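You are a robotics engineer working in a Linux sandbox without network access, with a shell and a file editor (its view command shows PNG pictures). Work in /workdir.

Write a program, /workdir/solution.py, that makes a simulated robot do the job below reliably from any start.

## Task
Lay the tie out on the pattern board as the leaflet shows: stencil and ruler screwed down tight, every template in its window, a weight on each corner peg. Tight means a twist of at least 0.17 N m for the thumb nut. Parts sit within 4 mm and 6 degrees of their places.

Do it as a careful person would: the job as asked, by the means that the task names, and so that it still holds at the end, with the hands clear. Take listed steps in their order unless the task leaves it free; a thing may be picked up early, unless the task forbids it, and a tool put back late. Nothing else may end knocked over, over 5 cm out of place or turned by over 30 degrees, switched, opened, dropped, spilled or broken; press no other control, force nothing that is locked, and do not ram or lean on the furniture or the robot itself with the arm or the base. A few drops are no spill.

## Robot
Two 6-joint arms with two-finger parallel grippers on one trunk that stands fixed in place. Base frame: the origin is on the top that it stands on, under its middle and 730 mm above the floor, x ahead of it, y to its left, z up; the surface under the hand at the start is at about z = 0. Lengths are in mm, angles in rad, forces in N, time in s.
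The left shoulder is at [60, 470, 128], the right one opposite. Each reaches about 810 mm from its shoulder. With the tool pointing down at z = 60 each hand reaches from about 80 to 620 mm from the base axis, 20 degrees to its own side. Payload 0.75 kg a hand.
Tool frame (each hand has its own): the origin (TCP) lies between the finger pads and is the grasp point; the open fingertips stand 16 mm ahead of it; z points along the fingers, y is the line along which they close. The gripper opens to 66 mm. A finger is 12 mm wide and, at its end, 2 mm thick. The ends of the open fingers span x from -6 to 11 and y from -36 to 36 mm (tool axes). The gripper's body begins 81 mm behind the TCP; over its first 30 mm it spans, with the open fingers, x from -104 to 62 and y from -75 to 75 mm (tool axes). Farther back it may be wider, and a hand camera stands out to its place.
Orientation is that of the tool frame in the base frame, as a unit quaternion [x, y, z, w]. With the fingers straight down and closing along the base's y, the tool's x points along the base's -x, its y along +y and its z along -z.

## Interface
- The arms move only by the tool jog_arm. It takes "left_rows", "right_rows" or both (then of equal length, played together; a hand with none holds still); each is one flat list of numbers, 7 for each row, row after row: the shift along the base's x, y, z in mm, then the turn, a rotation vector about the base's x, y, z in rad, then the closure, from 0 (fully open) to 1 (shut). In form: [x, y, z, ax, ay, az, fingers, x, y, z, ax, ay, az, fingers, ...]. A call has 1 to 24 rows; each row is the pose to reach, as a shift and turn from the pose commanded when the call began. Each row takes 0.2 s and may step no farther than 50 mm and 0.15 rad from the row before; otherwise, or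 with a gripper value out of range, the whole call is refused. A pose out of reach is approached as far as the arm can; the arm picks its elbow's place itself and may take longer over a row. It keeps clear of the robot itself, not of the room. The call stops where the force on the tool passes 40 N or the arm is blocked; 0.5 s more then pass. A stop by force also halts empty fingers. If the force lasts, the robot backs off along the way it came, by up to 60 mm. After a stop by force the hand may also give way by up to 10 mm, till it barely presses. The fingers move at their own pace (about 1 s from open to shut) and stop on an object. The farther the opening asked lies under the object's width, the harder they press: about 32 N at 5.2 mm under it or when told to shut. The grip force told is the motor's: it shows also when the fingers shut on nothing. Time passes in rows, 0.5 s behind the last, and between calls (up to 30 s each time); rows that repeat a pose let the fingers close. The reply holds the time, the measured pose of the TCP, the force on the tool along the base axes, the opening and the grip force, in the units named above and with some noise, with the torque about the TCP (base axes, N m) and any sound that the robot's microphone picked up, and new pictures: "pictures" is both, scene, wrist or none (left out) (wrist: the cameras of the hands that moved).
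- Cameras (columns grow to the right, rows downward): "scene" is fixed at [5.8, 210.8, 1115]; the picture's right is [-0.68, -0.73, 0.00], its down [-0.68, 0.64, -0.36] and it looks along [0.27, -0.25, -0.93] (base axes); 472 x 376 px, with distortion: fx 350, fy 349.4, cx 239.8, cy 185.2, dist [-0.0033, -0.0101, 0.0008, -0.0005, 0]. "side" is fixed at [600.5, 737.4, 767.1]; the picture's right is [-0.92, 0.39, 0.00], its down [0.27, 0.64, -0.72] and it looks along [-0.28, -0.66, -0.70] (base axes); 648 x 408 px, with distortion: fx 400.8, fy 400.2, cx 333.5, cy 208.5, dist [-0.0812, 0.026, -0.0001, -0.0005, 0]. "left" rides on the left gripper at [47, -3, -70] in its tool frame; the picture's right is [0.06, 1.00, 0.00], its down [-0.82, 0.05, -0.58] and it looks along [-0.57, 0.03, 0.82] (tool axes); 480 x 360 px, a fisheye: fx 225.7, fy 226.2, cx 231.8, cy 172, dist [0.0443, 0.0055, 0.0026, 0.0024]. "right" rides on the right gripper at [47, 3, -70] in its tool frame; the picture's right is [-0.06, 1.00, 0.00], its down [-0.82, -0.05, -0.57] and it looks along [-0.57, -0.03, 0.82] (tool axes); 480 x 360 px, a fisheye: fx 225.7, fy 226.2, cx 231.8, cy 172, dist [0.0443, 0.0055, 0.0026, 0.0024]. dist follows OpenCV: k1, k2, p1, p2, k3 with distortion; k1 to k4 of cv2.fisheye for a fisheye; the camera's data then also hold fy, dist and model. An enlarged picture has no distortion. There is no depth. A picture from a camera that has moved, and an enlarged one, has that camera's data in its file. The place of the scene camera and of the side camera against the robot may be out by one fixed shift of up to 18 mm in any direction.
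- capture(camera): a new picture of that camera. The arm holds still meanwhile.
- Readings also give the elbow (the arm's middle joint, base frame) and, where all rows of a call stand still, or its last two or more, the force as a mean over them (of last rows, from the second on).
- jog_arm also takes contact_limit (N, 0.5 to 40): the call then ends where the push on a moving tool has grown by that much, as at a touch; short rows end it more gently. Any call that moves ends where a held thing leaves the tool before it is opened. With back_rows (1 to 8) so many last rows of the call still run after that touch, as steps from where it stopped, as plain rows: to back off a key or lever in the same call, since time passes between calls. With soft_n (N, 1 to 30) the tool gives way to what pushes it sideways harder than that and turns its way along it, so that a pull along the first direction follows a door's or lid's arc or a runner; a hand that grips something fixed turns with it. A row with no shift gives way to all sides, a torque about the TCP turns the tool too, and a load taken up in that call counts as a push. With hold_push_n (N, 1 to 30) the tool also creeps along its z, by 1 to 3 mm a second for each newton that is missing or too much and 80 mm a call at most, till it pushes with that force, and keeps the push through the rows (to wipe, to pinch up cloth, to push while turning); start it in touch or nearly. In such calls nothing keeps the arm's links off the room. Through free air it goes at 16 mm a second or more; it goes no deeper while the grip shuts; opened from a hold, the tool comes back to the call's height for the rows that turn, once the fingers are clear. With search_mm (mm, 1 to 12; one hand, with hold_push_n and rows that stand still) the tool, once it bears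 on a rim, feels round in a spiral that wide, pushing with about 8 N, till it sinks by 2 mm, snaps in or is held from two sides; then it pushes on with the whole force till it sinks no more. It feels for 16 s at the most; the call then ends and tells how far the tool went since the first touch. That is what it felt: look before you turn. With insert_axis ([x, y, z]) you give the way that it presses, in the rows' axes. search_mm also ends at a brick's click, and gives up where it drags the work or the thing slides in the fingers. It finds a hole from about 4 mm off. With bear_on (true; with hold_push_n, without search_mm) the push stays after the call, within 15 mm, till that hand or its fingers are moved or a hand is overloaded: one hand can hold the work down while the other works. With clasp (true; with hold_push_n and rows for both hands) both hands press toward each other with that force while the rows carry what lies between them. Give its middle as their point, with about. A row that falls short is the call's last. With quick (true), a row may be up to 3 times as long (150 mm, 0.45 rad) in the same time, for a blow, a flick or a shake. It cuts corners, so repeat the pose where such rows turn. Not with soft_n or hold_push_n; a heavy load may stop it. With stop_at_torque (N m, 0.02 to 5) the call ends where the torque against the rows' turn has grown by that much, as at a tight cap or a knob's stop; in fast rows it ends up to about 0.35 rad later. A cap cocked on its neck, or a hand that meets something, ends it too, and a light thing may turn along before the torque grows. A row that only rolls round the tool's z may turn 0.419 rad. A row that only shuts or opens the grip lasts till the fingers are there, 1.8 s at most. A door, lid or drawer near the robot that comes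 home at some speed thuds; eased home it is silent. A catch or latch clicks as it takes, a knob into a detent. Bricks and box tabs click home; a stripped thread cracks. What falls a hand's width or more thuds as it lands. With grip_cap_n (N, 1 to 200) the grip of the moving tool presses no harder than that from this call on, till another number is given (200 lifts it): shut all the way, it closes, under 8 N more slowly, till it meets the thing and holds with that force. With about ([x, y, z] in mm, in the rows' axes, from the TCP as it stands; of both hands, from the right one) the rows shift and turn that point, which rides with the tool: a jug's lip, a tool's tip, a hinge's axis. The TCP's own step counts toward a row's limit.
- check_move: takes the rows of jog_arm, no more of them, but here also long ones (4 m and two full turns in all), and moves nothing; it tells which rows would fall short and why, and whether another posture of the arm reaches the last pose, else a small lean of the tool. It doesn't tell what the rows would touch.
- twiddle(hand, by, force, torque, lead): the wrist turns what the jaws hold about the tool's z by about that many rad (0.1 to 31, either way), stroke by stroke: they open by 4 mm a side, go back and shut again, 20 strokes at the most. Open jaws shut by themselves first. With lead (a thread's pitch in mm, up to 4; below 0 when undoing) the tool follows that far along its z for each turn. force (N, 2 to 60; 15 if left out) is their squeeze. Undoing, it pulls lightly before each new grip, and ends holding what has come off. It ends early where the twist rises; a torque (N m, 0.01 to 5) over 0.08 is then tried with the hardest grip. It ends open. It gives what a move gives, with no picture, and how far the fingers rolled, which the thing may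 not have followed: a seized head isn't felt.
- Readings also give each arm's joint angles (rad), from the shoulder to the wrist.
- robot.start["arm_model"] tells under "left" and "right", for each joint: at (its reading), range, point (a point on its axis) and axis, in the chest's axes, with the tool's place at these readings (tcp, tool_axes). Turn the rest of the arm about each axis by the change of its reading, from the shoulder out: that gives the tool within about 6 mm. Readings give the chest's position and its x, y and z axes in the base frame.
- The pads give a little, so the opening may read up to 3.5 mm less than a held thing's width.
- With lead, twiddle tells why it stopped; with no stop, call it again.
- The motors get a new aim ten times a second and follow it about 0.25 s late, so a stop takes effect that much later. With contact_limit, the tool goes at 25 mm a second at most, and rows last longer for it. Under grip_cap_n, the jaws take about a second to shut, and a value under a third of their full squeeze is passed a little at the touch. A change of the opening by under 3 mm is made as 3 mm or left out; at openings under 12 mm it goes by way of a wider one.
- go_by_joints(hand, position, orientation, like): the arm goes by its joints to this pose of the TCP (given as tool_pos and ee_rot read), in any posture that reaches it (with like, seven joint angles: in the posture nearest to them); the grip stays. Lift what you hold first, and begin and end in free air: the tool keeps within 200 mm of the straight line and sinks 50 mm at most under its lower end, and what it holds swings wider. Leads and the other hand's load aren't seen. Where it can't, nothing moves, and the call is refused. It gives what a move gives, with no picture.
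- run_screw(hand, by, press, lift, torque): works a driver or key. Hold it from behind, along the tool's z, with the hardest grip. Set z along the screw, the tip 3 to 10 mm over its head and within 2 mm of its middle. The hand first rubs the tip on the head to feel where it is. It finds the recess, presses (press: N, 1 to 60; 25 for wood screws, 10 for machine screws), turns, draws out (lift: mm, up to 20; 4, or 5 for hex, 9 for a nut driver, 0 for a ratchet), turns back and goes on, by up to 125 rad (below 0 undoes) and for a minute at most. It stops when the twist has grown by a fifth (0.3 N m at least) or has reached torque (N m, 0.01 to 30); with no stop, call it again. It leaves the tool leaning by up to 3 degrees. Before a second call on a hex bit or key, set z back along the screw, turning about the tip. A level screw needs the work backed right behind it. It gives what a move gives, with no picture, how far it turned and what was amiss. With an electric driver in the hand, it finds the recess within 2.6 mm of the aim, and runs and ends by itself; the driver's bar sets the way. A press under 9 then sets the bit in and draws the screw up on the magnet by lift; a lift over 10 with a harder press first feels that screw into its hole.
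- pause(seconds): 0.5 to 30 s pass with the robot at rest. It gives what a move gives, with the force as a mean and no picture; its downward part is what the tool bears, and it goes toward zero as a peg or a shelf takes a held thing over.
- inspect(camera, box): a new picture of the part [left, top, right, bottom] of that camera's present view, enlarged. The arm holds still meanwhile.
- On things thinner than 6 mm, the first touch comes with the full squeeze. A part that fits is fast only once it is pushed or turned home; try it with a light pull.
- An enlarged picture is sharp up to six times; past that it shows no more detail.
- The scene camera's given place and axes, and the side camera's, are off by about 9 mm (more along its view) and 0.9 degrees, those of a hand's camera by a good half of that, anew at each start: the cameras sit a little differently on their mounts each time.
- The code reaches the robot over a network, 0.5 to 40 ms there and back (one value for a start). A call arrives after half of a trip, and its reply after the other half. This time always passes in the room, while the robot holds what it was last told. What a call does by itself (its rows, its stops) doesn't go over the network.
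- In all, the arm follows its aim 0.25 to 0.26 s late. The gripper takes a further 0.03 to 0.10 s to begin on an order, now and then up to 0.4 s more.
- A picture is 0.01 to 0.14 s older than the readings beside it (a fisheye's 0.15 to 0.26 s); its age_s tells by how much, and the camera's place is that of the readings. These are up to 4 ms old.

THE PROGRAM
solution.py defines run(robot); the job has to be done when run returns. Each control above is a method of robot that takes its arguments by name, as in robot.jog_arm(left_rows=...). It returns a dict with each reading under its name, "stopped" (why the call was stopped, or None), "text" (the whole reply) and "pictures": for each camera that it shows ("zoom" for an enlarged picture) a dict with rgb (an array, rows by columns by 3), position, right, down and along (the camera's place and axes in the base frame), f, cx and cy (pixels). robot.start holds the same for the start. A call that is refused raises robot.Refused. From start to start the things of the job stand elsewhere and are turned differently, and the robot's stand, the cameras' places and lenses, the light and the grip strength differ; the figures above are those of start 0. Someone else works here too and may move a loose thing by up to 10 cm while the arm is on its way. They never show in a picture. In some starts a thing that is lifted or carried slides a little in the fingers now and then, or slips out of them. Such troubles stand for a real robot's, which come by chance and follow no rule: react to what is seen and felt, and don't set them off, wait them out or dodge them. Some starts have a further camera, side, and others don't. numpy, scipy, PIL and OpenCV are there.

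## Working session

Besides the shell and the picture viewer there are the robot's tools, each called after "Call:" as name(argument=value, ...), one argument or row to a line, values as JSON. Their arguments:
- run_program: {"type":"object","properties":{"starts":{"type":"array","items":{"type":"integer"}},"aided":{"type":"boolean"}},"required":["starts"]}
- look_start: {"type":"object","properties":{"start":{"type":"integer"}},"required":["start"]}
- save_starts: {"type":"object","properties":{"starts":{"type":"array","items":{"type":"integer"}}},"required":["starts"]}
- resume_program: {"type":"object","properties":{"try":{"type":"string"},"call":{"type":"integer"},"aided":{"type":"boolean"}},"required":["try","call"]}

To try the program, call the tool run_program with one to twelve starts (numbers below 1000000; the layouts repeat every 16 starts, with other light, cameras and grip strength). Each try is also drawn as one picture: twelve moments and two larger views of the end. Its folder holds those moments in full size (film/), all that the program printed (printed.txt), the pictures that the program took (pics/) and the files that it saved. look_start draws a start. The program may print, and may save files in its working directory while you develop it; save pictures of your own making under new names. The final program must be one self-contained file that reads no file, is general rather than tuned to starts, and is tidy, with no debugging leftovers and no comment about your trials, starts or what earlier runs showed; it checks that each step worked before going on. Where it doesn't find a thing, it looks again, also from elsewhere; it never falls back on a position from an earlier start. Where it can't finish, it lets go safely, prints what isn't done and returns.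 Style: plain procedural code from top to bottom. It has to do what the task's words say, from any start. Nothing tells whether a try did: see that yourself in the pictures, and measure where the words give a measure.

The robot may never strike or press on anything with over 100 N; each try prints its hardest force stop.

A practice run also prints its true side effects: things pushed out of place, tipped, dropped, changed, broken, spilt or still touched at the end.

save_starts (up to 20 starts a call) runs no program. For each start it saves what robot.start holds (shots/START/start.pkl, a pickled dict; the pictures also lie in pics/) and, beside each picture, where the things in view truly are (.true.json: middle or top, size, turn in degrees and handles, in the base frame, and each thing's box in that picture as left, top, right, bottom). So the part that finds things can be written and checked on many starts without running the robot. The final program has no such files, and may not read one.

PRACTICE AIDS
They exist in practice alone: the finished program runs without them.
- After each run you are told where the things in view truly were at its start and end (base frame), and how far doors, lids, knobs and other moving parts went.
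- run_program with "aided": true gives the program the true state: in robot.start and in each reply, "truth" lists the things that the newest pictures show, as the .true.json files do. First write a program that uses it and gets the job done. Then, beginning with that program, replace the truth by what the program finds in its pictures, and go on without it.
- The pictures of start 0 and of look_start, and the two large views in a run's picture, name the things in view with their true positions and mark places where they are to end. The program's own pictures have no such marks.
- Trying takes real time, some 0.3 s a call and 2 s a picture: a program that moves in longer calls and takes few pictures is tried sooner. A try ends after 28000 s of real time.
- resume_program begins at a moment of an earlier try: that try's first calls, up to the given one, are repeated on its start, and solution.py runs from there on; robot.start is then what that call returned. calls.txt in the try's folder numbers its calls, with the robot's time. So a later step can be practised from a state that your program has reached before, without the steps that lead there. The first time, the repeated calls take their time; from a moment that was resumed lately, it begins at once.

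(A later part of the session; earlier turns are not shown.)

```bash
cd /workdir; cat dev/p2_arm.py
```

```text
# ---------------------------------------------------------------- the arms

JOINTS = [0, 1, 3, 4, 5, 6]
DOWN = frame(axes=np.diag([-1.0, 1.0, -1.0]))
WRIST, REACH, WIDEST = (0.0, 0.0, -200.0), 594.0, 66.0
JUMP = np.array([4, 7, 7, 7, 10, 8]) / 1000  # the least that a stuck joint moves
SHOULDER = np.eye(6)[1]


class Dropped(Exception):
    """The held part has left the fingers."""


def new_arm(robot, hand):
    """An arm's model. The right arm's joints are counted so that they turn as the left arm's do."""
    model, chest = robot.start['arm_model'][hand], np.array(robot.start['chest position'], float)
    points = np.array(model['point'])[JOINTS] + chest
    side = np.sign(points[1, 1])
    signs = np.array([side, 1, 1, side, 1, side])
    axes = unit(np.array(model['axis'])[JOINTS]) * signs[:, None]
    arm = SimpleNamespace(robot=robot, hand=hand, side=side, signs=signs, shoulder=points[1],
                          twists=np.c_[np.cross(points, axes), axes], zero=np.array(model['at'])[JOINTS] * signs,
                          home=frame(model['tcp'] + chest, squared(model['tool_axes'])),
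                          limits=np.sort(np.array(model['range'])[JOINTS] * signs[:, None]), offsets=np.zeros(6),
                          sag=np.array([0, 13, 10, 0, 0, 0]) / 1000, closure=0.0, held=None,
                          lens=robot.start['pictures'][hand])
    note(arm, robot.start)
    guess_command(arm)
    arm.white = white_of(arm.lens['rgb'])
    arm.mount = arm.given_mount = inv(arm.pose) @ read_pose(arm.lens)
    return arm


def chain(arm, angles):
    """The tool's pose at these joint angles, and the twist that each joint gives it."""
    pose, columns = np.eye(4), []
    for twist, motion in zip(arm.twists, screw(arm.twists * (angles - arm.zero)[:, None])):
        columns.append(adjoint(pose) @ twist)
        pose = pose @ motion
    return pose @ arm.home, np.array(columns).T


def solved(arm, pose, angles):
    """The joint angles near these that give this pose."""
    for _ in range(25):
        reached, jacobian = chain(arm, angles)
        step = np.linalg.lstsq(jacobian, twist_of(pose @ inv(reached)), rcond=1e-7)[0]
        angles = angles + step * min(1, 0.4 / (np.abs(step).max() + 1e-12))
        if np.abs(step).max() < 1e-4:
            break
    return angles


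def bearing(arm, point):
    return np.arctan2(point[1] - arm.shoulder[1], point[0] - arm.shoulder[0])


def posture(arm, pose):
    """The joint angles for a pose of the tool, or None where the arm can't take it with some room to spare."""
    wrist = carried(pose, WRIST)
    if not 160 < norm(wrist - arm.shoulder) < REACH:
        return None
    way = bearing(arm, wrist)
    angles = solved(arm, pose, np.array([-way, 0.2, 1.6, 0.0, 1.3, wrapped(yaw_of(pose @ DOWN) - way)]))
    read = angles - arm.offsets
    within = np.all(read > arm.limits[:, 0] + 0.1) and np.all(read < arm.limits[:, 1] - 0.1)
    if within and abs(read[3]) < 1.3 and read[4] > 0.25 and np.abs(chain(arm, angles)[0] - pose).max() < 0.01:
        return angles
    return None


def note(arm, reply):
    """Takes over a reply's readings. The pose reads finer than the joints, so the angles are taken from it."""
    hand = arm.hand
    read = frame(reply[hand + '_tool_pos'], Rotation.from_quat(reply[hand + '_ee_rot']).as_matrix())
    arm.angles = solved(arm, read, np.array(reply[hand + '_joint angles'])[JOINTS] * arm.signs)
    arm.pose = chain(arm, arm.angles + arm.offsets)[0]
    arm.opening = reply[hand + '_gripper_width']
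    return reply


def play(arm):
    """How far each joint's aim has to lead before friction lets it follow."""
    return np.array([5, 8.5 + 7 * arm.angles[1], 7, 2, 2, 5.5]) / 1000


def command_for(arm, aim):
    """The pose to command so that the joints, which sag under the arm's weight, come to this aim."""
    return chain(arm, aim - arm.sag - SHOULDER * 0.014 * aim[1])[0]


def guess_command(arm):
    arm.aim, arm.command, arm.adrift = arm.angles, command_for(arm, arm.angles), True


def fix_command(arm):
    """Makes the commanded pose known again after the start or a stop. The hand has to be in free air."""
    if arm.adrift:
        guess_command(arm)
        position = arm.command[:3, 3].tolist()
        orientation = Rotation.from_matrix(arm.command[:3, :3]).as_quat().tolist()
        like = np.insert(arm.angles * arm.signs, 2, 0).tolist()
        with suppress(arm.robot.Refused):
            note(arm, arm.robot.go_by_joints(hand=arm.hand, position=position, orientation=orientation, like=like))
            arm.adrift = False


def jog(arm, aims, **options):
    """Sends the joints' aims, row by row. Rows count from the pose last commanded, so that one is kept track of."""
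    path = [arm.aim]
    for aim in aims:
        before, after = command_for(arm, path[-1]), command_for(arm, aim)
        most = 0.41 if len(path) > 1 and np.array_equal(aim[:5], path[-1][:5]) else 0.14
        steps = int(max(norm((after - before)[:3, 3]) / 45, norm(turn_of(after @ inv(before))) / most))
        path += [*np.linspace(path[-1], aim, steps + 2)[1:]]
    for first in range(1, len(path), 24):
        rows = []
        for aim in path[first:first + 24]:
            pose = command_for(arm, aim)
            rows += [*(pose - arm.command)[:3, 3], *turn_of(pose @ inv(arm.command)), arm.closure]
        reply = note(arm, arm.robot.jog_arm(**{arm.hand + '_rows': [float(value) for value in rows]}, **options))
        arm.aim, arm.command = aim, pose
        if 'out of reach' in reply['text']:
            reply = dict(reply, stopped=reply['stopped'] or 'out of reach')
        if reply['stopped']:
            guess_command(arm)
            break
    if arm.held and (arm.opening < 3 or 'left the tool' in (reply['stopped'] or '')):
        raise Dropped
    return reply


def learn(arm, overshoot):
    """Puts a share of how far the joints went past their goal down to the sag."""
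    sag = np.clip(arm.sag + 0.4 * np.clip(overshoot, -0.02, 0.02), -0.03, 0.05)
    arm.sag, arm.aim = sag, arm.aim + sag - arm.sag


def route(arm, pose, step):
    """Joint angles, as they read, along a way to a pose that bends round the shoulder."""
    start, end = arm.angles + arm.offsets, posture(arm, pose)
    if end is None or norm((pose - arm.pose)[:3]) < 10 and norm(turn_of(pose @ inv(arm.pose))) < 0.3:
        end = solved(arm, pose, start)
    ends = np.array([(norm(p[:2] - arm.shoulder[:2]), bearing(arm, p), p[2]) for p in (arm.pose[:3, 3], pose[:3, 3])])
    length = norm((ends[1] - ends[0]) * [1, ends[:, 0].max(), 1])
    spin = max(norm(turn_of(pose @ inv(arm.pose))), abs((end - start) @ [-1, 0, 0, 0, 0, 1]), np.abs(end - start).max())
    count = int(max(length / step, spin / 0.1)) + 1
    path = []
    for share in np.arange(1, count + 1) / count:
        angles = start + share * (end - start)
        radius, way, z = ends[0] + share * (ends[1] - ends[0])
        place = (arm.shoulder[0] + radius * np.cos(way), arm.shoulder[1] + radius * np.sin(way), z)
        path.append(solved(arm, frame(place, chain(arm, angles)[0][:3, :3]), angles) - arm.offsets)


def move(arm, pose, step=30.0, **options):
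    """Moves the tool to a pose, each joint's aim leading by its play."""
    path = route(arm, pose, step)
    way = np.diff(np.vstack([arm.angles, path]), axis=0)
    aims = path + play(arm) * np.clip(way * len(path) / 0.008, -1, 1)
    reply = jog(arm, np.vstack([aims, aims[-1:]]), **options)
    if not reply['stopped']:
        learn(arm, arm.angles - path[-1])
    return reply


def meets_body(arm, pose):
    """Asks the robot whether the arm would meet the robot's own body on its way down to a pose."""
    path = route(arm, frame(EZ * 55) @ pose, 30)
    rows, spin = [], np.zeros(3)
    for angles in [*path[::-4][::-1], solved(arm, pose, path[-1] + arm.offsets) - arm.offsets]:
        command = command_for(arm, angles)
        short = turn_of(command @ inv(arm.command))
        spin = min(short, short - 2 * np.pi * unit(short), key=lambda way: norm(way - spin))
        rows += [*(command - arm.command)[:3, 3], *spin, arm.closure]
    return "robot's body" in arm.robot.check_move(**{arm.hand + '_rows': [float(value) for value in rows]})['text']


def miss(arm, pose):
    """How far the tool is from a pose: sideways, in height, in yaw and in tilt."""
    shift, spin = (pose - arm.pose)[:3, 3], np.degrees(turn_of(pose @ inv(arm.pose)))
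    return np.array([norm(shift[:2]), abs(shift[2]), abs(spin[2]), norm(spin[:2])])


def settle(arm, pose, within=(1.2, 1.5, 1.5, 1.5), tries=8):
    """Closes in on a pose. The joints stick and then jump, so only those are driven that promise to help."""
    if norm((pose - arm.pose)[:3, 3]) > 9 or max(miss(arm, pose)[2:]) > 3:
        move(arm, pose)
    scale = 1 / np.array([within[0], within[0], within[1], *np.radians([within[3], within[3], within[2]])])
    for _ in range(tries):
        if np.all(miss(arm, pose) < within):
            return True
        jacobian = scale[:, None] * adjoint(frame(-arm.pose[:3, 3])) @ chain(arm, arm.angles + arm.offsets)[1]
        error = scale * np.r_[(pose - arm.pose)[:3, 3], turn_of(pose @ inv(arm.pose))]
        choices = []
        for number in range(1, 64):
            columns = jacobian * (number >> np.arange(6) & 1)
            steps = np.linalg.solve(columns.T @ columns + 100 * np.eye(6), columns.T @ error)
            choices.append((norm(error - columns @ steps) ** 2 + norm(columns * 0.0022) ** 2, number, steps))
        steps = np.clip(min(choices)[2], -0.06, 0.06)
        start, way = arm.angles, np.sign(steps)
        back = start - way * (np.abs(steps) < JUMP) * (JUMP + play(arm))
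        if jog(arm, [back] * int(np.any(back != start)) + [start + steps + way * play(arm)] * 2)['stopped']:
            break
        learn(arm, arm.angles - start - steps)
    return bool(np.all(miss(arm, pose) < within))


def set_fingers(arm, opening, **options):
    arm.closure = float(np.clip(1 - opening / WIDEST, 0, 1))
    return jog(arm, [arm.aim] * 3, **options)


def pointing(x, y, z, yaw, lean=(0.0, 0.0)):
    """A pose of the tool that points down, or leans by a turn about a level axis."""
    return frame((x, y, z), turn([*lean, 0]) @ turn(EZ * yaw)) @ DOWN


def rest(arm):
    move(arm, pointing(arm.shoulder[0] + 250, arm.shoulder[1], 230, 0))
    fix_command(arm)


def look(arm, at=None, radius=0.0):
    """A picture of the hand's camera, enlarged round a point if one is given."""
    eye = arm.pose @ arm.mount
    if at is None:
        picture = arm.robot.capture(camera=arm.hand)['pictures'][arm.hand]
    else:
        point = carried(inv(eye), at)
        half = np.clip(arm.lens['f'] * radius / norm(point), 40, 150)
        middle = np.clip(project(arm.lens, point), half, np.array(arm.lens['rgb'].shape[1::-1]) - half)
        box = [int(value) for value in (*(middle - half), *(middle + half))]
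        picture = arm.robot.inspect(camera=arm.hand, box=box)['pictures']['zoom']
    return dict(prepared(picture, arm.white, [placed(finger_shape(arm.opening), inv(arm.mount))]), eye=eye)


# ---------------------------------------------------------------- calibration

# What may be off: the board's pose; then for each arm its joints' zeros and its camera's mount.
BOARD_DOUBT = np.r_[20, 20, 0.3, np.radians([0.1, 0.1, 2])]
ARM_DOUBT = np.r_[np.radians([1.2, 1, 1, 3, 2, 3]), 6, 6, 11, np.radians([0.6, 0.6, 0.6])]
# A place in the board's axes, and the tool's roll and leans there.
CALIBRATION_STANDS = ((-50, 100, 130, 0, 0, 0), (-40, 110, 90, -1.3, 0, 0), (-20, 90, 80, -2.4, 0, 0),
                      (-10, 20, 140, -2.2, 0.5, 0), (-60, 150, 200, -0.6, -0.1, 0.25), (-20, 0, 110, 0, 0.5, -0.3),
                      (-90, 170, 90, 0.2, -0.2, 0), (-80, 60, 160, 1.0, 0.2, 0.3), (-40, 60, 80, 1.3, 0.1, -0.2),
                      (10, 70, 70, 2.4, 0.1, 0), (20, 130, 100, 1.9, 0.3, 0), (-60, 40, 70, 0.8, 0, 0))


def expected(job, arm, angles):
    """Where the hand's camera should see the board (without angles: its fingers), and how the errors move that."""
    slope, first = np.zeros((6, 30)), 6 if arm.side > 0 else 18
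    slope[:, first + 6:first + 12] = -np.eye(6)
    if angles is None:
        return inv(arm.mount), slope
    tool, jacobian = chain(arm, angles + arm.offsets)
    back = inv(tool @ arm.mount)
    slope[:, :6], slope[:, first:first + 6] = adjoint(back @ job.board), -adjoint(back) @ jacobian
    return back @ job.board, slope


def adjust(job):
    """Finds the errors that explain all sightings best."""
    for _ in range(3):
        normal = np.diag(np.r_[BOARD_DOUBT, ARM_DOUBT, ARM_DOUBT] ** -2)
        pull = -normal @ job.errors
        for arm, angles, seen, firmness in job.sightings:
            pose, slope = expected(job, arm, angles)
            off = twist_of(seen @ inv(pose))
            misfit = off @ inv(inv(firmness) + slope @ job.spread @ slope.T) @ off
            weighted = slope.T @ firmness / (1 + misfit / 30)
            normal, pull = normal + weighted @ slope, pull + weighted @ off
        job.errors = job.errors + np.linalg.solve(normal, pull)
        job.board = job.first_board @ screw(job.errors[:6])
        for arm, errors in zip(job.arms, job.errors[6:].reshape(2, 12)):
            arm.offsets, arm.mount = errors[:6], arm.given_mount @ screw(errors[6:])
            arm.pose = chain(arm, arm.angles + arm.offsets)[0]
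    job.spread = inv(normal)


def take_sighting(job, arm, of_fingers=False):
    """Adds a view of the board or of the fingers to the calibration. Tells whether it was good enough."""
    view, angles = look(arm), None if of_fingers else arm.angles
    pose, slope = expected(job, arm, angles)
    slack = doubt(inv(arm.mount), 0.3, 0.4 if of_fingers else 0.1)
    spread = 2 * slope @ job.spread @ slope.T + 9 * slack
    if of_fingers:
        found = search(dict(view, blockers=[]), dict(finger_shape(arm.opening), hulls=[]), pose, spread)
    else:
        found = search(view, SHAPES['board'], pose, spread)
    if found['share'] > 0.62 and found['count'] > 40:
        job.sightings.append((arm, angles, found['pose'], inv(inv(found['told'] + inv(100 * spread)) + slack)))
        adjust(job)
        return True
    return False


def over_board(job, arm, x, y, z, spin, out=0.0, aside=0.0):
    """A pose over the arm's half of the board, rolled and leaning against the way in which the arm reaches."""
    place = carried(job.board, (x, arm.side * y, z))
    way = bearing(arm, place)
    return pointing(*place, way + arm.side * spin, (turn(EZ * way) @ [aside, -out, 0])[:2])


def calibrate(job, arm):
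    """Finds the camera's mount from the fingers against the white board, and the joints' zeros from views of it."""
    good = 0
    for y, spin, opening in ((90, 0.0, 66), (110, -0.4, 40), (100, 0.3, 54), (120, -0.2, 30)):
        if good < 2:
            move(arm, over_board(job, arm, -50, y, 70, spin))
            set_fingers(arm, opening)
            good += take_sighting(job, arm, of_fingers=True)
    set_fingers(arm, WIDEST)
    views = 0
    for stand in CALIBRATION_STANDS:
        pose = over_board(job, arm, *stand)
        if posture(arm, pose) is not None:
            move(arm, pose)
            set_fingers(arm, WIDEST)
            views += take_sighting(job, arm)
    rest(arm)
    return good > 0 and views >= 5
```

```bash
cd /workdir; cat dev/p5_fit.py dev/p6_run.py
```

```text
# ---------------------------------------------------------------- fitting parts

ENTRY = dict({colour: 6.0 for colour in WINDOWS}, stencil=STUD_HIGH, ruler=STUD_HIGH - STENCIL_THICK,
             nut=STUD_HIGH - NUT_SEAT, weight=PEG_HIGH)
CHAIN = ('red', 'blue', 'yellow', 'purple', 'orange')
SHOVE = {'blue': 0.0, 'orange': -1.5, 'purple': -2.3}  # along the tie, to leave room for the pieces to come
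NUT_ROOM = 38.0
RELAYS = [(140, 0, 0), (130, 70, 0), (130, -70, 0), (100, 0, 0)]  # where a part may be put down for either arm
STANDING_SPOTS = ((0, 290), (-50, 340), (60, 260))  # where a fallen part may be stood up, in the board's axes
ROLL, TIGHT = 2.7, 0.18  # half of a stroke's turn; the least twist to ask for, in N m
MOST_HARD_STROKES = 28


def lever(arm):
    return norm((arm.pose[:3, 3] - arm.shoulder)[:2])


def offset(arm, goal):
    return (arm.pose @ arm.hold - goal)[:3, 3]


def press(arm, goal, level, stray):
    """Lowers the held part by the shoulder alone, which disturbs its place least, to this level over its goal.

    Ends early where the part bears on something or strays so far that it would miss.
    """
    aim = arm.angles + SHOULDER * play(arm)
    for _ in range(9):
        aim = aim + SHOULDER * 3 / lever(arm)
        reply = jog(arm, [aim])
        x, y, z = offset(arm, goal)
        dbg('    press',offset(arm,goal),reply[arm.hand+'_ft_force'])
        bears = reply['stopped'] or reply[arm.hand + '_ft_force'][2] > 3.8
        if z < level or bears or z > 4.5 and np.hypot(x, y) > stray:
            break


def slide_down(arm, goal, level):
    """Lowers a part that has caught on its studs or peg, in stages. Tells whether it followed."""
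    aside = offset(arm, goal)[:2]
    for height in [*np.arange(offset(arm, goal)[2] - 6, level + 2, -7), level]:
        move(arm, frame([*aside, height]) @ goal @ inv(arm.hold), 4)
        dbg('down',height,offset(arm,goal))
        if offset(arm, goal)[2] > max(height, 2) + 4:
            return False
    return True


def target(job, part):
    """A part's goal on the board; for a piece of the tie, midway between its neighbours as they lie."""
    joins = [set(pair) for pair in zip(CHAIN, CHAIN[1:])]
    shifts = [(other.seat - other.goal)[1, 3] for other in job.parts if other.done and {other.kind, part.kind} in joins]
    return frame(EY * sum(shifts) / 2) @ part.goal


def sight_board(job, arm, goal):
    """Sights the board past the held part."""
    return follow_board(job, behind(look(arm), SHAPES[arm.held.kind], arm.pose @ arm.hold), goal)


def insert(job, arm, part):
    """Brings the held part over its place and taps till it sinks in, then lets go. Tells whether it did."""
    entry, inlay = ENTRY[part.kind], part.kind in WINDOWS
    seat = inv(job.board) @ easiest(job, arm, part.kind, job.board @ target(job, part), inv(arm.hold))[1]
    within = (1.5, 1.5, 4, 1.5) if part.kind == 'weight' else (0.6, 1.3, 4 if part.kind == 'nut' else 0.4, 1.2)
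    travel(job, arm, above(job.board @ seat @ inv(arm.hold), CLEAR - BOARD_TOP - seat[2, 3]))
    measure_hold(arm)
    if sight_board(job, arm, job.board @ seat) is None:
        return False
    travel(job, arm, above(job.board @ seat @ inv(arm.hold), entry + 12))
    for tap in range(9):
        measure_hold(arm)
        board = sight_board(job, arm, job.board @ seat)
        if board is None or norm(offset(arm, board @ seat)[:2]) > 12:
            return False
        goal = board @ seat
        aside = frame(np.r_[job.random.normal(size=2) * 0.5 * (tap > 2), entry])
        angles = solved(arm, aside @ goal @ inv(arm.hold), arm.angles + arm.offsets)
        start = chain(arm, angles - SHOULDER * (4.5 if inlay else 2.5) / lever(arm))[0]
        n=len(LOG)  # dev
        move(arm, start, 6)
        settle(arm, start, within)
        dbg('tap',tap,len(LOG)-n,offset(arm,goal),np.degrees(turn_of(inv(goal)@arm.pose@arm.hold)))
        if miss(arm, start)[0] > 5:
            return False
        press(arm, goal, 0.5 if inlay else entry - 3.5, 2.2 if inlay else 4)
        depth = offset(arm, goal)[2]
        if inlay and depth < min(1.5 + 0.25 * tap, 2.8):
            break
        if not inlay and depth < entry - 2.5 and slide_down(arm, goal, 6 if part.kind == 'nut' else -2):
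            break
        move(arm, above(arm.pose, entry + 4.5 - offset(arm, goal)[2]), 6)
    else:
        return False
    if part.kind in SHOVE:
        move(arm, frame(offset(arm, board @ frame(EY * SHOVE[part.kind]) @ part.goal) * [-1, -1, 0]) @ arm.pose)
        dbg('shoved',(inv(board@part.goal)@arm.pose@arm.hold)[:3,3])
    let_go(arm, 6 if part.kind == 'ruler' else 10)
    return True


def roll(arm, to, step, **options):
    """Turns the last joint alone, so that the tool stays in its place."""
    count = int(abs(to - arm.aim[5]) / step) + 1
    return jog(arm, [np.r_[arm.aim[:5], angle] for angle in np.linspace(arm.aim[5], to, count + 1)[1:]], **options)


def sight_nut(job, arm, part):
    """Measures a nut on its stud; the board is taken to have gone along with it. Tells whether it was made out."""
    view = look(arm, carried(part.pose, EZ * NUT_HIGH), 22)
    for shift, slack in ((1.5, 3), (4, None)):
        found = measured(view, 'nut', part.pose, (shift, shift, 1.5), (0.1, 0.1, 9), slack)
        dbg('  nut',found['share'],(found['pose']-job.board@part.goal)[:3,3],[(t['centre'],t['yaw'],t['tilt']) for t in TRUTH.get('now',[]) if t['name']=='thumb nut' and norm((t['centre']-part.pose[:3,3])[:2])<30])
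        if found['share'] > 0.5:
            part.pose = flat(*found['pose'][:3, 3])
            move_board(job, frame((part.pose - job.board @ part.goal)[:3, 3]) @ job.board)
            return True
    return False


def grip_nut(arm, part, level, force):
    """Centres the tool on a nut on its stud and shuts the fingers. Gives the tool's pose there."""
    tool = pointing(*part.pose[:2, 3], level, yaw_of(arm.pose @ DOWN))
    if miss(arm, tool)[0] > 4:
        rise(arm, level + 25)
        move(arm, above(tool, 25))
    if miss(arm, tool)[1] > 9:
        move(arm, tool, 6)
    n=len(LOG)  # dev
    settle(arm, tool, (1.0, 1.5, 9, 1.2))
    set_fingers(arm, 0, grip_cap_n=force)
    dbg('  shut',len(LOG)-n,arm.opening,(arm.pose-tool)[:3,3],miss(arm,tool)[3])
    return tool


def screw_down(job, arm, part):
    """Runs a nut down its stud stroke by stroke, then tightens it with the hardest grip. Tells whether it got there.

    The nut is tight once it has stood up to the asked twist twice. A weak grip slips round it before that; each such
    stroke still takes it a little farther, so a long series of them is made.
    """
    seat = (job.board @ part.goal)[2, 3]
    level, part.pose = seat + 3.5 + TIP, flat(*part.pose[:3, 3])
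    astray, seated, hard_strokes, confirmed, slack, unseen = True, False, 0, 0, 0, 0
    make_way(job, arm)
    for _ in range(2 * MOST_HARD_STROKES):
        start = ROLL - 0.8 * ((hard_strokes + unseen) % 4) * (seated or unseen > 0)
        if confirmed == 2 or hard_strokes == MOST_HARD_STROKES or unseen == 3:
            break
        set_fingers(arm, NUT_ROOM)
        if astray or arm.adrift and not seated:
            rise(arm, level + 30)
            travel(job, arm, pointing(*part.pose[:2, 3], level + 30, bearing(arm, part.pose[:3, 3]) + start))
            fix_command(arm)
        roll(arm, start, 0.4)
        unseen = 0 if sight_nut(job, arm, part) else unseen + 1
        tool = None if unseen else grip_nut(arm, part, level, 200 if seated else 21)
        astray = unseen > 0 or abs(arm.opening - NUT_WIDTH) > 2.5
        if astray:
            continue
        if seated:
            reply = roll(arm, arm.aim[5] - 0.4, 0.03, stop_at_torque=max(TIGHT, 0.24 - 0.012 * hard_strokes))
        else:
            reply = roll(arm, -ROLL, 0.4 if part.pose[2, 3] > seat + 1.7 else 0.14, stop_at_torque=0.1)
        dbg('stroke',seated,(arm.pose-tool)[:3,3],miss(arm,tool)[3],arm.angles[5],arm.opening,reply[arm.hand+'_grasp_force'],reply[arm.hand+'_wrist_torque'][2],(reply['stopped'] or '')[:50],reply.get('sound') or '')
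        twisted, astray = 'torque' in (reply['stopped'] or ''), miss(arm, tool)[0] > 3.5
        slack = 0 if twisted or confirmed or reply[arm.hand + '_wrist_torque'][2] > 0.09 else slack + seated
        hard_strokes, confirmed = hard_strokes + seated, confirmed + (seated and twisted)
        seated = seated or twisted
        if slack == 2:
            seated, hard_strokes, slack = False, 0, 0
    set_fingers(arm, NUT_ROOM)
    rise(arm, level + 25)
    if unseen:
        seek(job, arm, part)
    if confirmed < 2 and hard_strokes == MOST_HARD_STROKES:
        print('The fingers slip round a thumb nut, so its twist could not be confirmed.')
    return confirmed == 2 or hard_strokes == MOST_HARD_STROKES


def in_place(job, arm, part):
    """Tells whether the hand's camera sees the part lie in its place, and notes how."""
    view, goal = look(arm), job.board @ part.goal
    close = view if RADIUS_OF[part.kind] > 100 else close_up(arm, part.kind, carried(goal, EZ * 5), 12)
    board = follow_board(job, behind(view, SHAPES[part.kind], goal), goal)
    if board is None:
        return False
    close, goal = behind(close, assembly(job), board), board @ part.goal
    seated = measured(close, part.kind, goal, (1.2, 1.2, 0.3), (0.3, 0.3, 1), 3)
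    found = likelier(seated, measured(close, part.kind, goal, 2, 4))
    off = inv(goal) @ found['pose']
    dbg('verify',part.kind,found is seated,seated['merit'],found['share'],found['count'],found['merit'],off[:3,3],np.degrees(turn_of(off)),truth_of(job,part))
    if found['share'] < 0.52 or found['count'] < 40 or norm(off[:3, 3]) > 3.2 or tilt_of(off) > 0.05:
        return False
    if part.kind in WINDOWS:
        part.seat = part.goal @ flat(*off[:2, 3], 0, yaw_of(off))
    return True


def check_stands(job, arm, goal):
    """Up to three poses from which an arm can look at a place on the board."""
    way = bearing(arm, goal[:3, 3])
    stands = [pointing(*(goal[:3, 3] - turn(EZ * way) @ EX * back)[:2], 110, way + spin)
              for back in (25, 50, 75) for spin in (0, 1.4, -1.4)]
    return [stand for stand in stands if strain(job, arm, stand) < np.inf][:3]


def verify(job, arm, part):
    """Checks a part's place from where the hand is, and if that fails with the nearer arm from other sides."""
    make_way(job, arm)
    rise(arm, 105)
    part.done = False
    part.done = norm((arm.pose - job.board @ part.goal)[:2, 3]) < 65 and in_place(job, arm, part)
    regain_board(job)
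    arm = arm if part.done else arm_beside(job, job.board @ part.goal)
    for stand in check_stands(job, arm, job.board @ part.goal):
        if not part.done:
            make_way(job, arm)
            travel(job, arm, stand)
            set_fingers(arm, WIDEST)
            part.done = in_place(job, arm, part)
    if part.done:
        part.pose = job.board @ part.seat
    else:
        seek(job, arm, part)


def stand_up(job, part):
    """Takes a fallen part with the hand leaning one way, and sets it down with the hand leaning the other way.

    A template still leans when it is let go, but little enough to drop onto its base.
    """
    ways = [*(fallen_nut_grips(part.pose) if part.kind == 'nut' else fallen_template_grips(part.kind, part.pose))]
    cost, arm, grip, width = first_allowed(part.pose, [
        (taking(job, arm, part, part.pose, grip, width) + extra, arm, grip, width)
        for arm in job.arms for grip, width, extra in ways])
    dbg('STAND UP',part.kind,arm and arm.hand,cost,np.degrees(tilt_of(part.pose)),arm and np.degrees(tilt_of(part.pose@grip@DOWN)),arm and grip[:3])
    if cost == np.inf:
        part.pose = None
    elif pick(job, arm, part, grip, width):
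        if part.kind in WINDOWS:
            arm.hold = arm.first_hold = arm.hold @ grip @ inv(rocked(grip, np.arctan(grip[2, 2] / grip[2, 1])))
        grip = inv(arm.hold)
        spots = [carried(job.board, (x, arm.side * y, MAT_TOP - BOARD_TOP)) for x, y in STANDING_SPOTS]
        place = free_spot(job, part, spots + RELAYS[:1])
        pose = frame(place, turn(unit(np.cross(EZ, grip[:3, 2])) * max(0, tilt_of(grip @ DOWN) - 0.68)))
        set_down(job, arm, easiest(job, arm, part.kind, above(pose, place[2] - lowest(part.kind, pose)), grip)[1])
        seek(job, arm, part)


def put_back(job, arm):
    """Sets the held part down where it came from, or beside the board if it came from there."""
    part = arm.held
    pose = part.pose
    if pose[2, 3] > BOARD_TOP - 3 and RADIUS_OF[part.kind] < 100:
        pose = flat(*free_spot(job, part, RELAYS), yaw_of(pose))
    set_down(job, arm, pose)


def bring(job, part):
    """One step toward a part's place: stands it up, hands it over by way of the table, fits it or screws it down."""
    goal = job.board @ part.goal
    if part.kind == 'nut' and norm((part.pose - goal)[:2, 3]) < 11 and tilt_of(part.pose) < 0.5:
        arm, part.pose = arm_beside(job, goal), frame((*goal[:2, 3], part.pose[2, 3]))
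        if screw_down(job, arm, part):
            verify(job, arm, part)
        return
    if part.kind == 'nut' and tilt_of(part.pose) > 0.3 or part.kind in WINDOWS and tilt_of(part.pose) > 1.0:
        stand_up(job, part)
        return
    takers = [arm_beside(job, goal)] if part.kind == 'nut' else job.arms
    plan, relay = best_grip(job, takers, part, part.pose, goal), None
    if plan[0] > 3:
        place = free_spot(job, part, RELAYS)
        stops = [flat(*place, yaw) for yaw in np.arange(1 if part.kind in ROUND else 8) * np.pi / 4]
        firsts = [best_grip(job, job.arms, part, part.pose, stop) for stop in stops]
        cost, first, stop = cheapest((first[0] + best_grip(job, takers, part, stop, goal)[0], first, stop)
                                     for first, stop in zip(firsts, stops))
        if cost < plan[0] - 0.5:
            plan, relay = first, stop
    cost, arm, grip, width = plan
    dbg('INSTALL',part.kind,arm and arm.hand,cost,relay is not None,width,arm and np.degrees(tilt_of(grip@DOWN)))
    if cost == np.inf:
        part.pose = None
    elif pick(job, arm, part, grip, width):
        if relay is not None:
            set_down(job, arm, easiest(job, arm, part.kind, relay, inv(arm.hold))[1])
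            return
        if not insert(job, arm, part):
            job.failed.append(part.pose @ grip)
            put_back(job, arm)
        elif part.kind != 'nut':
            verify(job, arm, part)
        for other in job.parts:
            adjoins = {part.kind, other.kind} <= set(WINDOWS) and norm(other.goal - part.goal) < 50
            if adjoins and other.done and other is not part:
                verify(job, arm, other)


def advance(job, part):
    """Takes the nearest part of the right kind one step toward this place."""
    regain_board(job)
    if job.board_lost:
        return
    kin = [other for other in job.parts if other.kind == part.kind and not other.done and other.pose is not None]
    if not kin:
        survey(job, job.arms)
        return
    nearest = min(kin, key=lambda other: norm((other.pose - job.board @ part.goal)[:3, 3]))
    part.pose, nearest.pose = nearest.pose, part.pose
    try:
        bring(job, part)
    except Dropped:
        arm = next(arm for arm in job.arms if arm.held)
        dbg('DROPPED',part.kind,arm.pose[:3,3])
        arm.held = None
        seek(job, arm, part)


def review(job):
    """Looks once more at every part that lies loose on the board."""
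    for arm in job.arms:
        for part in job.parts[4:]:
            if arm is arm_beside(job, job.board @ part.goal):
                verify(job, arm, part)


# ---------------------------------------------------------------- the job

def work(job):
    """Does the leaflet's steps in their order, and stops at the first that can't be done."""
    while part := next((part for part in job.parts if not part.done), None):
        if part.tries == 0: checkpoint('p%d'%[p is part for p in job.parts].index(True),job)  # dev
        part.tries += 1
        if part.tries > 14:
            return
        advance(job, part)
        if all(part.done for part in job.parts):
            review(job)


def lay_out(job):
    """Finds the board, calibrates the arms on it, finds the parts and fits them."""
    for arm in job.arms:
        rest(arm)
    if not find_board(job):
        print('The pattern board was not found.')
        return
    for arm in job.arms:
        if not (calibrate(job, arm) or calibrate(job, arm)):
            print('The', arm.hand, 'arm could not be calibrated.')
            return
    survey(job, job.arms)
    work(job)


def withdraw(job, arm):
    """Puts down whatever the hand still holds, and takes it clear of the table."""
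    if arm.held:
        with suppress(Dropped):
            put_back(job, arm)
    arm.held = None
    rise(arm, 130)
    set_fingers(arm, WIDEST)
    rest(arm)


def run(robot):
    job = new_job(robot)
    try:
        lay_out(job)
    except robot.Refused as refusal:
        print('The robot refused a move:', refusal)
    for arm in sorted(job.arms, key=lambda arm: arm.side * arm.pose[1, 3]):
        with suppress(robot.Refused):
            withdraw(job, arm)
    missing = [part.kind + ' template' * (part.kind in WINDOWS) for part in job.parts if not part.done]
    print('Not in place: ' + ', '.join(missing) if missing else 'The tie is laid out.')
```

```bash
cd /workdir; sed -n 1,330p dev/p1_vision.py
```

```text
"""Lays the tie out on the pattern board in the leaflet's order.

Every part is found by fitting its edges in the pictures. The board also serves to calibrate the arms, and each part
is brought to its place by what the hand's camera sees. Lengths are in mm, poses are 4 x 4 matrices.
"""
from contextlib import suppress
from itertools import product
from types import SimpleNamespace

import cv2
import numpy as np
from numpy.linalg import inv, norm
from scipy.spatial import ConvexHull
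from scipy.spatial.transform import Rotation

# ---------------------------------------------------------------- geometry

EX, EY, EZ = np.eye(3)


def unit(v):
    v = np.asarray(v, float)
    return v / (norm(v, axis=-1, keepdims=True) + 1e-12)


def turn(vector):
    return Rotation.from_rotvec(vector).as_matrix()


def turn_of(matrix):
    return Rotation.from_matrix(matrix[:3, :3]).as_rotvec()


def squared(axes):
    u, _, v = np.linalg.svd(np.array(axes, float).T)
    return u @ v


def frame(place=(0, 0, 0), axes=np.eye(3)):
    pose = np.eye(4)
    pose[:3, :3], pose[:3, 3] = axes, place
    return pose


def flat(x, y, z, yaw=0.0):
    return frame((x, y, z), turn(EZ * yaw))


def carried(pose, points):
    return np.asarray(points, float) @ pose[:3, :3].T + pose[:3, 3]


def yaw_of(pose):
    return np.arctan2(pose[1, 0] - pose[0, 1], pose[0, 0] + pose[1, 1])


def tilt_of(pose):
    return np.arccos(np.clip(pose[2, 2], -1, 1))


def wrapped(angle):
    return (angle + np.pi) % (2 * np.pi) - np.pi


def screw(twist):
    """The motion of a twist (shift, turn), or of many."""
    v, w = twist[..., :3], twist[..., 3:]
    a = norm(w, axis=-1, keepdims=True) + 1e-5
    wv = np.cross(w, v)
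    pose = np.zeros(twist.shape[:-1] + (4, 4))
    pose[..., :3, :3] = turn(w)
    pose[..., :3, 3] = v + (1 - np.cos(a)) / a ** 2 * wv + (a - np.sin(a)) / a ** 3 * np.cross(w, wv)
    pose[..., 3, 3] = 1
    return pose


def twist_of(pose):
    w, p = turn_of(pose), pose[:3, 3]
    a = norm(w) + 1e-4
    wp = np.cross(w, p)
    return np.r_[p - wp / 2 + (1 - a / 2 / np.tan(a / 2)) / a ** 2 * np.cross(w, wp), w]


def adjoint(pose):
    """Takes twists from the axes of a pose into those in which the pose is given."""
    axes = pose[:3, :3]
    return np.block([[axes, np.cross(pose[:3, 3], axes.T).T], [np.zeros((3, 3)), axes]])


def doubt(pose, shift, degrees):
    """The covariance of a pose that may be off by so much along and about its own axes."""
    root = adjoint(pose) * np.r_[np.ones(3) * shift, np.ones(3) * np.radians(degrees)]
    return root @ root.T


def clipped(polygon, normal, level):
    """The part of a polygon that lies below a level along a normal."""
    kept = []
    for a, b in zip(polygon, np.roll(polygon, -1, 0)):
        s, t = a @ normal - level, b @ normal - level
        if s <= 0:
            kept.append(a)
        if s * t < 0:
            kept.append(a + (b - a) * s / (s - t))
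    return np.array(kept)


def outward(polygon):
    """The side normals of an anticlockwise polygon."""
    sides = np.roll(polygon, -1, 0) - polygon
    return unit(np.c_[sides[:, 1], -sides[:, 0]])


def inset(polygon, gap):
    normals = outward(polygon)
    levels = (normals * polygon).sum(1) - gap
    return np.array([np.linalg.solve(normals[[i - 1, i]], levels[[i - 1, i]]) for i in range(len(polygon))])


def centroid(polygon):
    following = np.roll(polygon, -1, 0)
    areas = polygon[:, 0] * following[:, 1] - polygon[:, 1] * following[:, 0]
    return (polygon + following).T @ areas / 3 / areas.sum()


def rectangle(half_x, half_y, x=0.0, y=0.0):
    return np.array([(1, 1), (-1, 1), (-1, -1), (1, -1)]) * [half_x, half_y] + [x, y]


def circle(radius, x=0.0, y=0.0, sides=28):
    angles = np.arange(sides) * 2 * np.pi / sides
    return np.c_[x + radius * np.cos(angles), y + radius * np.sin(angles)]


def raised(polygon, *heights):
    return np.vstack([np.c_[polygon, np.full(len(polygon), z)] for z in heights])


# ---------------------------------------------------------------- shapes: edge samples and the bodies that hide them

SHARP, SMOOTH, PRINTED = range(3)
SAMPLE_KEYS = ('point', 'along', 'face', 'other', 'radius', 'kind', 'tint', 'body')


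def edge(a, b, face, other, tint, spacing, kind=SHARP, radius=0.0, owner=-1):
    """Samples on the edge from a to b between two faces. A rounded edge is kept as the axis of its rounding."""
    a, b, face, other = (np.array(v, float) for v in (a, b, face, other))
    length = norm(b - a)
    count = max(1, int(round(length / spacing)))
    margin = min(0.45, (0.6 + 1.2 * radius) / length)
    steps = margin + (1 - 2 * margin) * (np.arange(count) + 0.5) / count
    points = a + steps[:, None] * (b - a) - radius * (face + other) / (1 + max(face @ other, -0.7))
    values = (unit(b - a), face, other, radius, kind, tint, owner)
    shape = {key: np.array([value] * count) for key, value in zip(SAMPLE_KEYS[1:], values)}
    return dict(shape, point=points, hulls=[], plates=[])


def joined(*shapes):
    whole = {key: np.concatenate([shape[key] for shape in shapes]) for key in SAMPLE_KEYS}
    firsts = np.cumsum([0] + [len(shape['hulls']) for shape in shapes])
    whole['body'] = np.concatenate([np.where(s['body'] < 0, -1, s['body'] + n) for s, n in zip(shapes, firsts)])
    whole['hulls'] = [hull for shape in shapes for hull in shape['hulls']]
    whole['plates'] = [sheet for shape in shapes for sheet in shape['plates']]
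    return whole


def placed(shape, pose):
    moved = dict(shape, point=carried(pose, shape['point']))
    for key in ('along', 'face', 'other'):
        moved[key] = shape[key] @ pose[:3, :3].T
    back = inv(pose)
    moved['hulls'] = [planes @ back for planes in shape['hulls']]
    moved['plates'] = [(into @ back, mask, thickness) for into, mask, thickness in shape['plates']]
    return moved


def only(shape, keep):
    return dict(shape, **{key: shape[key][keep] for key in SAMPLE_KEYS})


def blind(shape):
    """The shape as a thing that hides others but isn't looked for."""
    return only(shape, slice(0))


def solid(corners, tint, spacing, radius=0.0):
    """The convex body with these corners, its edges rounded by the radius."""
    hull = ConvexHull(corners)
    edges = []
    for i, triangle in enumerate(hull.simplices):
        for k, j in enumerate(hull.neighbors[i]):
            face, other = hull.equations[i, :3], hull.equations[j, :3]
            if j > i and face @ other < 0.9999:
                a, b = corners[np.delete(triangle, k)]
                edges.append(edge(a, b, face, other, tint, spacing, SMOOTH if face @ other > 0.6 else SHARP, radius, 0))
    return dict(joined(*edges), hulls=[np.unique(hull.equations.round(5), axis=0)])


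def plate(rim, holes, thickness, tint, spacing):
    """A plate with holes whose underside lies at z = 0."""
    edges = []
    mask = np.zeros((1200, 1200), np.uint8)
    for polygon, sign in [(rim, 1)] + [(hole, -1) for hole in holes]:
        cv2.fillPoly(mask, [np.round((polygon * 4 + 600) * 16).astype(np.int32)], int(sign > 0), shift=4)
        for a, b, normal in zip(polygon, np.roll(polygon, -1, 0), outward(polygon) * sign):
            step = spacing if sign > 0 else spacing / 2
            edges.append(edge([*a, thickness], [*b, thickness], EZ, [*normal, 0], tint, step))
            edges.append(edge([*a, 0], [*b, 0], -EZ, [*normal, 0], tint, step))
    return dict(joined(*edges), plates=[(np.eye(4), cv2.erode(mask, np.ones((3, 3))), thickness)])


def printed(points, z, tint, spacing, closed=True):
    pairs = list(zip(points, np.roll(points, -1, 0)))[:None if closed else -1]
    return joined(*[edge([*a, z], [*b, z], EZ, EZ, tint, spacing, PRINTED) for a, b in pairs])


def crossed(shape, eye, ends, own=None):
    """Which of the sight lines from the eye to these points pass through the shape."""
    hit = np.zeros(len(ends), bool)
    for number, planes in enumerate(shape['hulls']):
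        start, slope = planes[:, :3] @ eye + planes[:, 3], (ends - eye) @ planes[:, :3].T
        with np.errstate(divide='ignore', invalid='ignore'):
            cut = -start / slope
        enters, leaves = np.where(slope < 0, cut, 0).max(1), np.where(slope >= 0, cut, 0.999).min(1)
        hit |= (enters < np.minimum(leaves, 0.999)) & (True if own is None else own != number)
    for into, mask, thickness in shape['plates']:
        start, slope = carried(into, eye), (ends - eye) @ into[:3, :3].T
        for z in (0, thickness):
            cut = (z - start[2]) / (slope[:, 2] + 1e-9)
            cell = np.clip(np.round((start[:2] + cut[:, None] * slope[:, :2]) * 4 + 600), 0, 1199).astype(int)
            hit |= (cut > 0) & (cut < 0.999) & (mask[cell[:, 1], cell[:, 0]] > 0)
    return hit


# ---------------------------------------------------------------- the parts

MAT_TOP, BOARD_TOP, STENCIL_THICK, RULER_THICK = 9.0, 24.8, 4.0, 5.0
NUT_WIDTH = 24.7
STUD_HIGH, PEG_HIGH, NUT_HIGH, NUT_SEAT, WEIGHT_THICK, HANDLE_TOP = 21.2, 13.2, 15.0, 9.0, 5.0, 24.0
BOARD_HALF = (110.0, 190.0)
STUDS = [(-63.0, 95.0), (-63.0, -95.0)]
PEGS = [(75.0, 158.0), (75.0, -158.0), (-75.0, 158.0), (-75.0, -158.0)]
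TIE_AXIS = np.array([22.0, 0.0])
TIE = np.array([(21, 100), (-21, 100), (-12, 64), (-31, -66), (0, -103), (31, -66), (12, 64)], float)
COLLAR = np.array([(27, 103), (19.5, 72), (54, 58), (43, 100)])
CUT = np.array([0.45, 1.0])
STENCIL_HANDLE = (-21.0, 0.0)
NUT_HEAD, NUT_COLLAR = raised(circle(12.43), 5, NUT_HIGH), raised(circle(7), 0, 5)
PAD_X, TIP = 3.1, 17.8


def blade(upper, lower):
    return clipped(clipped(TIE[2:], CUT, upper), -CUT, -lower)


WINDOWS = {name: polygon + TIE_AXIS for name, polygon in {
    'red': TIE[[0, 1, 2, 6]], 'blue': blade(200, 24), 'yellow': blade(24, -15), 'purple': blade(-15, -54),
    'orange': blade(-54, -200), 'teal': COLLAR, 'pink': (COLLAR * [-1, 1])[::-1]}.items()}
OPENINGS = [TIE + TIE_AXIS, WINDOWS['teal'], WINDOWS['pink']]


def template_shape(colour):
    window = WINDOWS[colour]
    return joined(solid(raised(inset(window, 0.52) - centroid(window), 0, 8), colour, 1.5, 0.8),
                  solid(raised(rectangle(6.95, 4.95), 4, HANDLE_TOP), colour, 0.8, 1.0))


def board_shape():
    slab = solid(raised(rectangle(*BOARD_HALF), -15, 0), 'pale', 5.0, 0.5)
    pegs = [solid(np.vstack([raised(circle(8, *at), 0, PEG_HIGH - 3), raised(circle(5.6, *at), PEG_HIGH)]), 'wood', 3.0)
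            for at in PEGS]
    studs = [blind(solid(raised(circle(3.3, *at, sides=8), 0, STUD_HIGH), 'steel', 9.0)) for at in STUDS]
    cuts = [WINDOWS['red'][2:], WINDOWS['yellow'][[0, -1]], WINDOWS['purple'][[0, -1]], WINDOWS['orange'][[0, -1]],
            np.array([(0, 100), (0, -188)]) + TIE_AXIS]
    lines = [printed(polygon, 0, 'ink', 4.0) for polygon in OPENINGS] + [printed(c, 0, 'ink', 4.0, False) for c in cuts]
    return joined(only(slab, slab['point'][:, 2] > -1), *pegs, *studs, *lines)


def stencil_shape():
    holes = [circle(3.4, *at, sides=12) for at in STUDS]
    handle = solid(raised(rectangle(6, 16, *STENCIL_HANDLE), 2, HANDLE_TOP), 'green', 9.0, 1.0)
    return joined(plate(rectangle(88, 120), OPENINGS + holes, STENCIL_THICK, 'green', 5.0), blind(handle))


def ruler_shape():
    holes = [circle(3.4, 0, y, sides=12) for _, y in STUDS]
    stripe = plate(rectangle(15, 113), [rectangle(12, 110)], 0.02, 'stripe', 4.0)
    return joined(plate(rectangle(22.5, 120), holes, RULER_THICK, 'pale', 5.0), placed(stripe, frame(EZ * RULER_THICK)))


def nut_shape():
    bore = plate(circle(12.3), [circle(3.25, sides=12)], NUT_HIGH, 'brass', 2.0)
    bore = only(dict(bore, plates=[]), norm(bore['point'][:, :2], axis=1) < 5)
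    return joined(solid(NUT_HEAD, 'brass', 1.5), solid(NUT_COLLAR, 'brass', 1.5), bore)


def finger_shape(opening):
    """The outlines of both fingers in the tool frame, and their bodies with a little to spare."""
    pieces = []
    for side in (-1, 1):
        def at(*points):
            return (np.array(points, float) + [PAD_X, opening / 2, 0]) * [1, side, 1] + EZ * (TIP - 16)
        near, far, far_end = at((4.9, 0, 16), (-4.9, 0, 16), (-27.2, 6.2, -45))
        outer, outer_end = at((4.9, 1.8, 16), (14.2, 22, -30))
        pieces.append(edge(near, far, -side * EY, EZ, 'dark', 1.0))
        pieces.append(edge(far, far_end, -side * EY, -EX + 0.37 * EZ, 'dark', 2.0))
        pieces.append(edge(outer, outer_end, EX + 0.2 * EZ, side * EY + 0.44 * EZ, 'dark', 1.5))
        wedge = at((5.6, -0.7, 16.6), (-5.6, -0.7, 16.6), (5.6, 2.6, 16.6), (-5.6, 2.6, 16.6),
                   (-34, 7, -62), (22, 7, -62), (22, 37, -62), (-34, 37, -62))
        root = at(*[(x, y, z) for x, z in ((13, -36), (21, -43), (25, -55), (22, -80), (-20, -80)) for y in (6, 45)])
        pieces += [blind(solid(wedge, 'dark', 50.0)), blind(solid(root, 'dark', 50.0))]
    return joined(*pieces)


SHAPES = {colour: template_shape(colour) for colour in WINDOWS}
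SHAPES.update(board=board_shape(), stencil=stencil_shape(), ruler=ruler_shape(), nut=nut_shape(),
              weight=plate(circle(24.8), [circle(9, sides=16)], WEIGHT_THICK, 'steel', 2.5))
SHAPES['fallen nut'] = SHAPES['nut']
SHAPES['nut'] = only(SHAPES['nut'], SHAPES['nut']['point'][:, 2] > NUT_HIGH - 0.1)

# ---------------------------------------------------------------- pictures

# Hue, its tolerance, and the least and greatest strength, in the plane of log(red / green) and log(blue / green).
TINTS = {'blue': (123, 24, 0.27, 9), 'purple': (58, 17, 0.3, 9), 'pink': (25, 15, 0.24, 9), 'red': (-4, 15, 0.5, 9),
         'orange': (-47, 15, 0.56, 9), 'yellow': (-80, 13, 0.58, 9), 'brass': (-75, 16, 0.62, 9),
         'teal': (177, 28, 0.28, 9), 'green': (-128, 30, 0.125, 0.7), 'stripe': (-115, 25, 0.3, 9),
         'wood': (-58, 22, 0.2, 1.0)}
NO_FIT = {'told': np.zeros((6, 6)), 'share': 0.0, 'count': 0, 'merit': 0.0}
```

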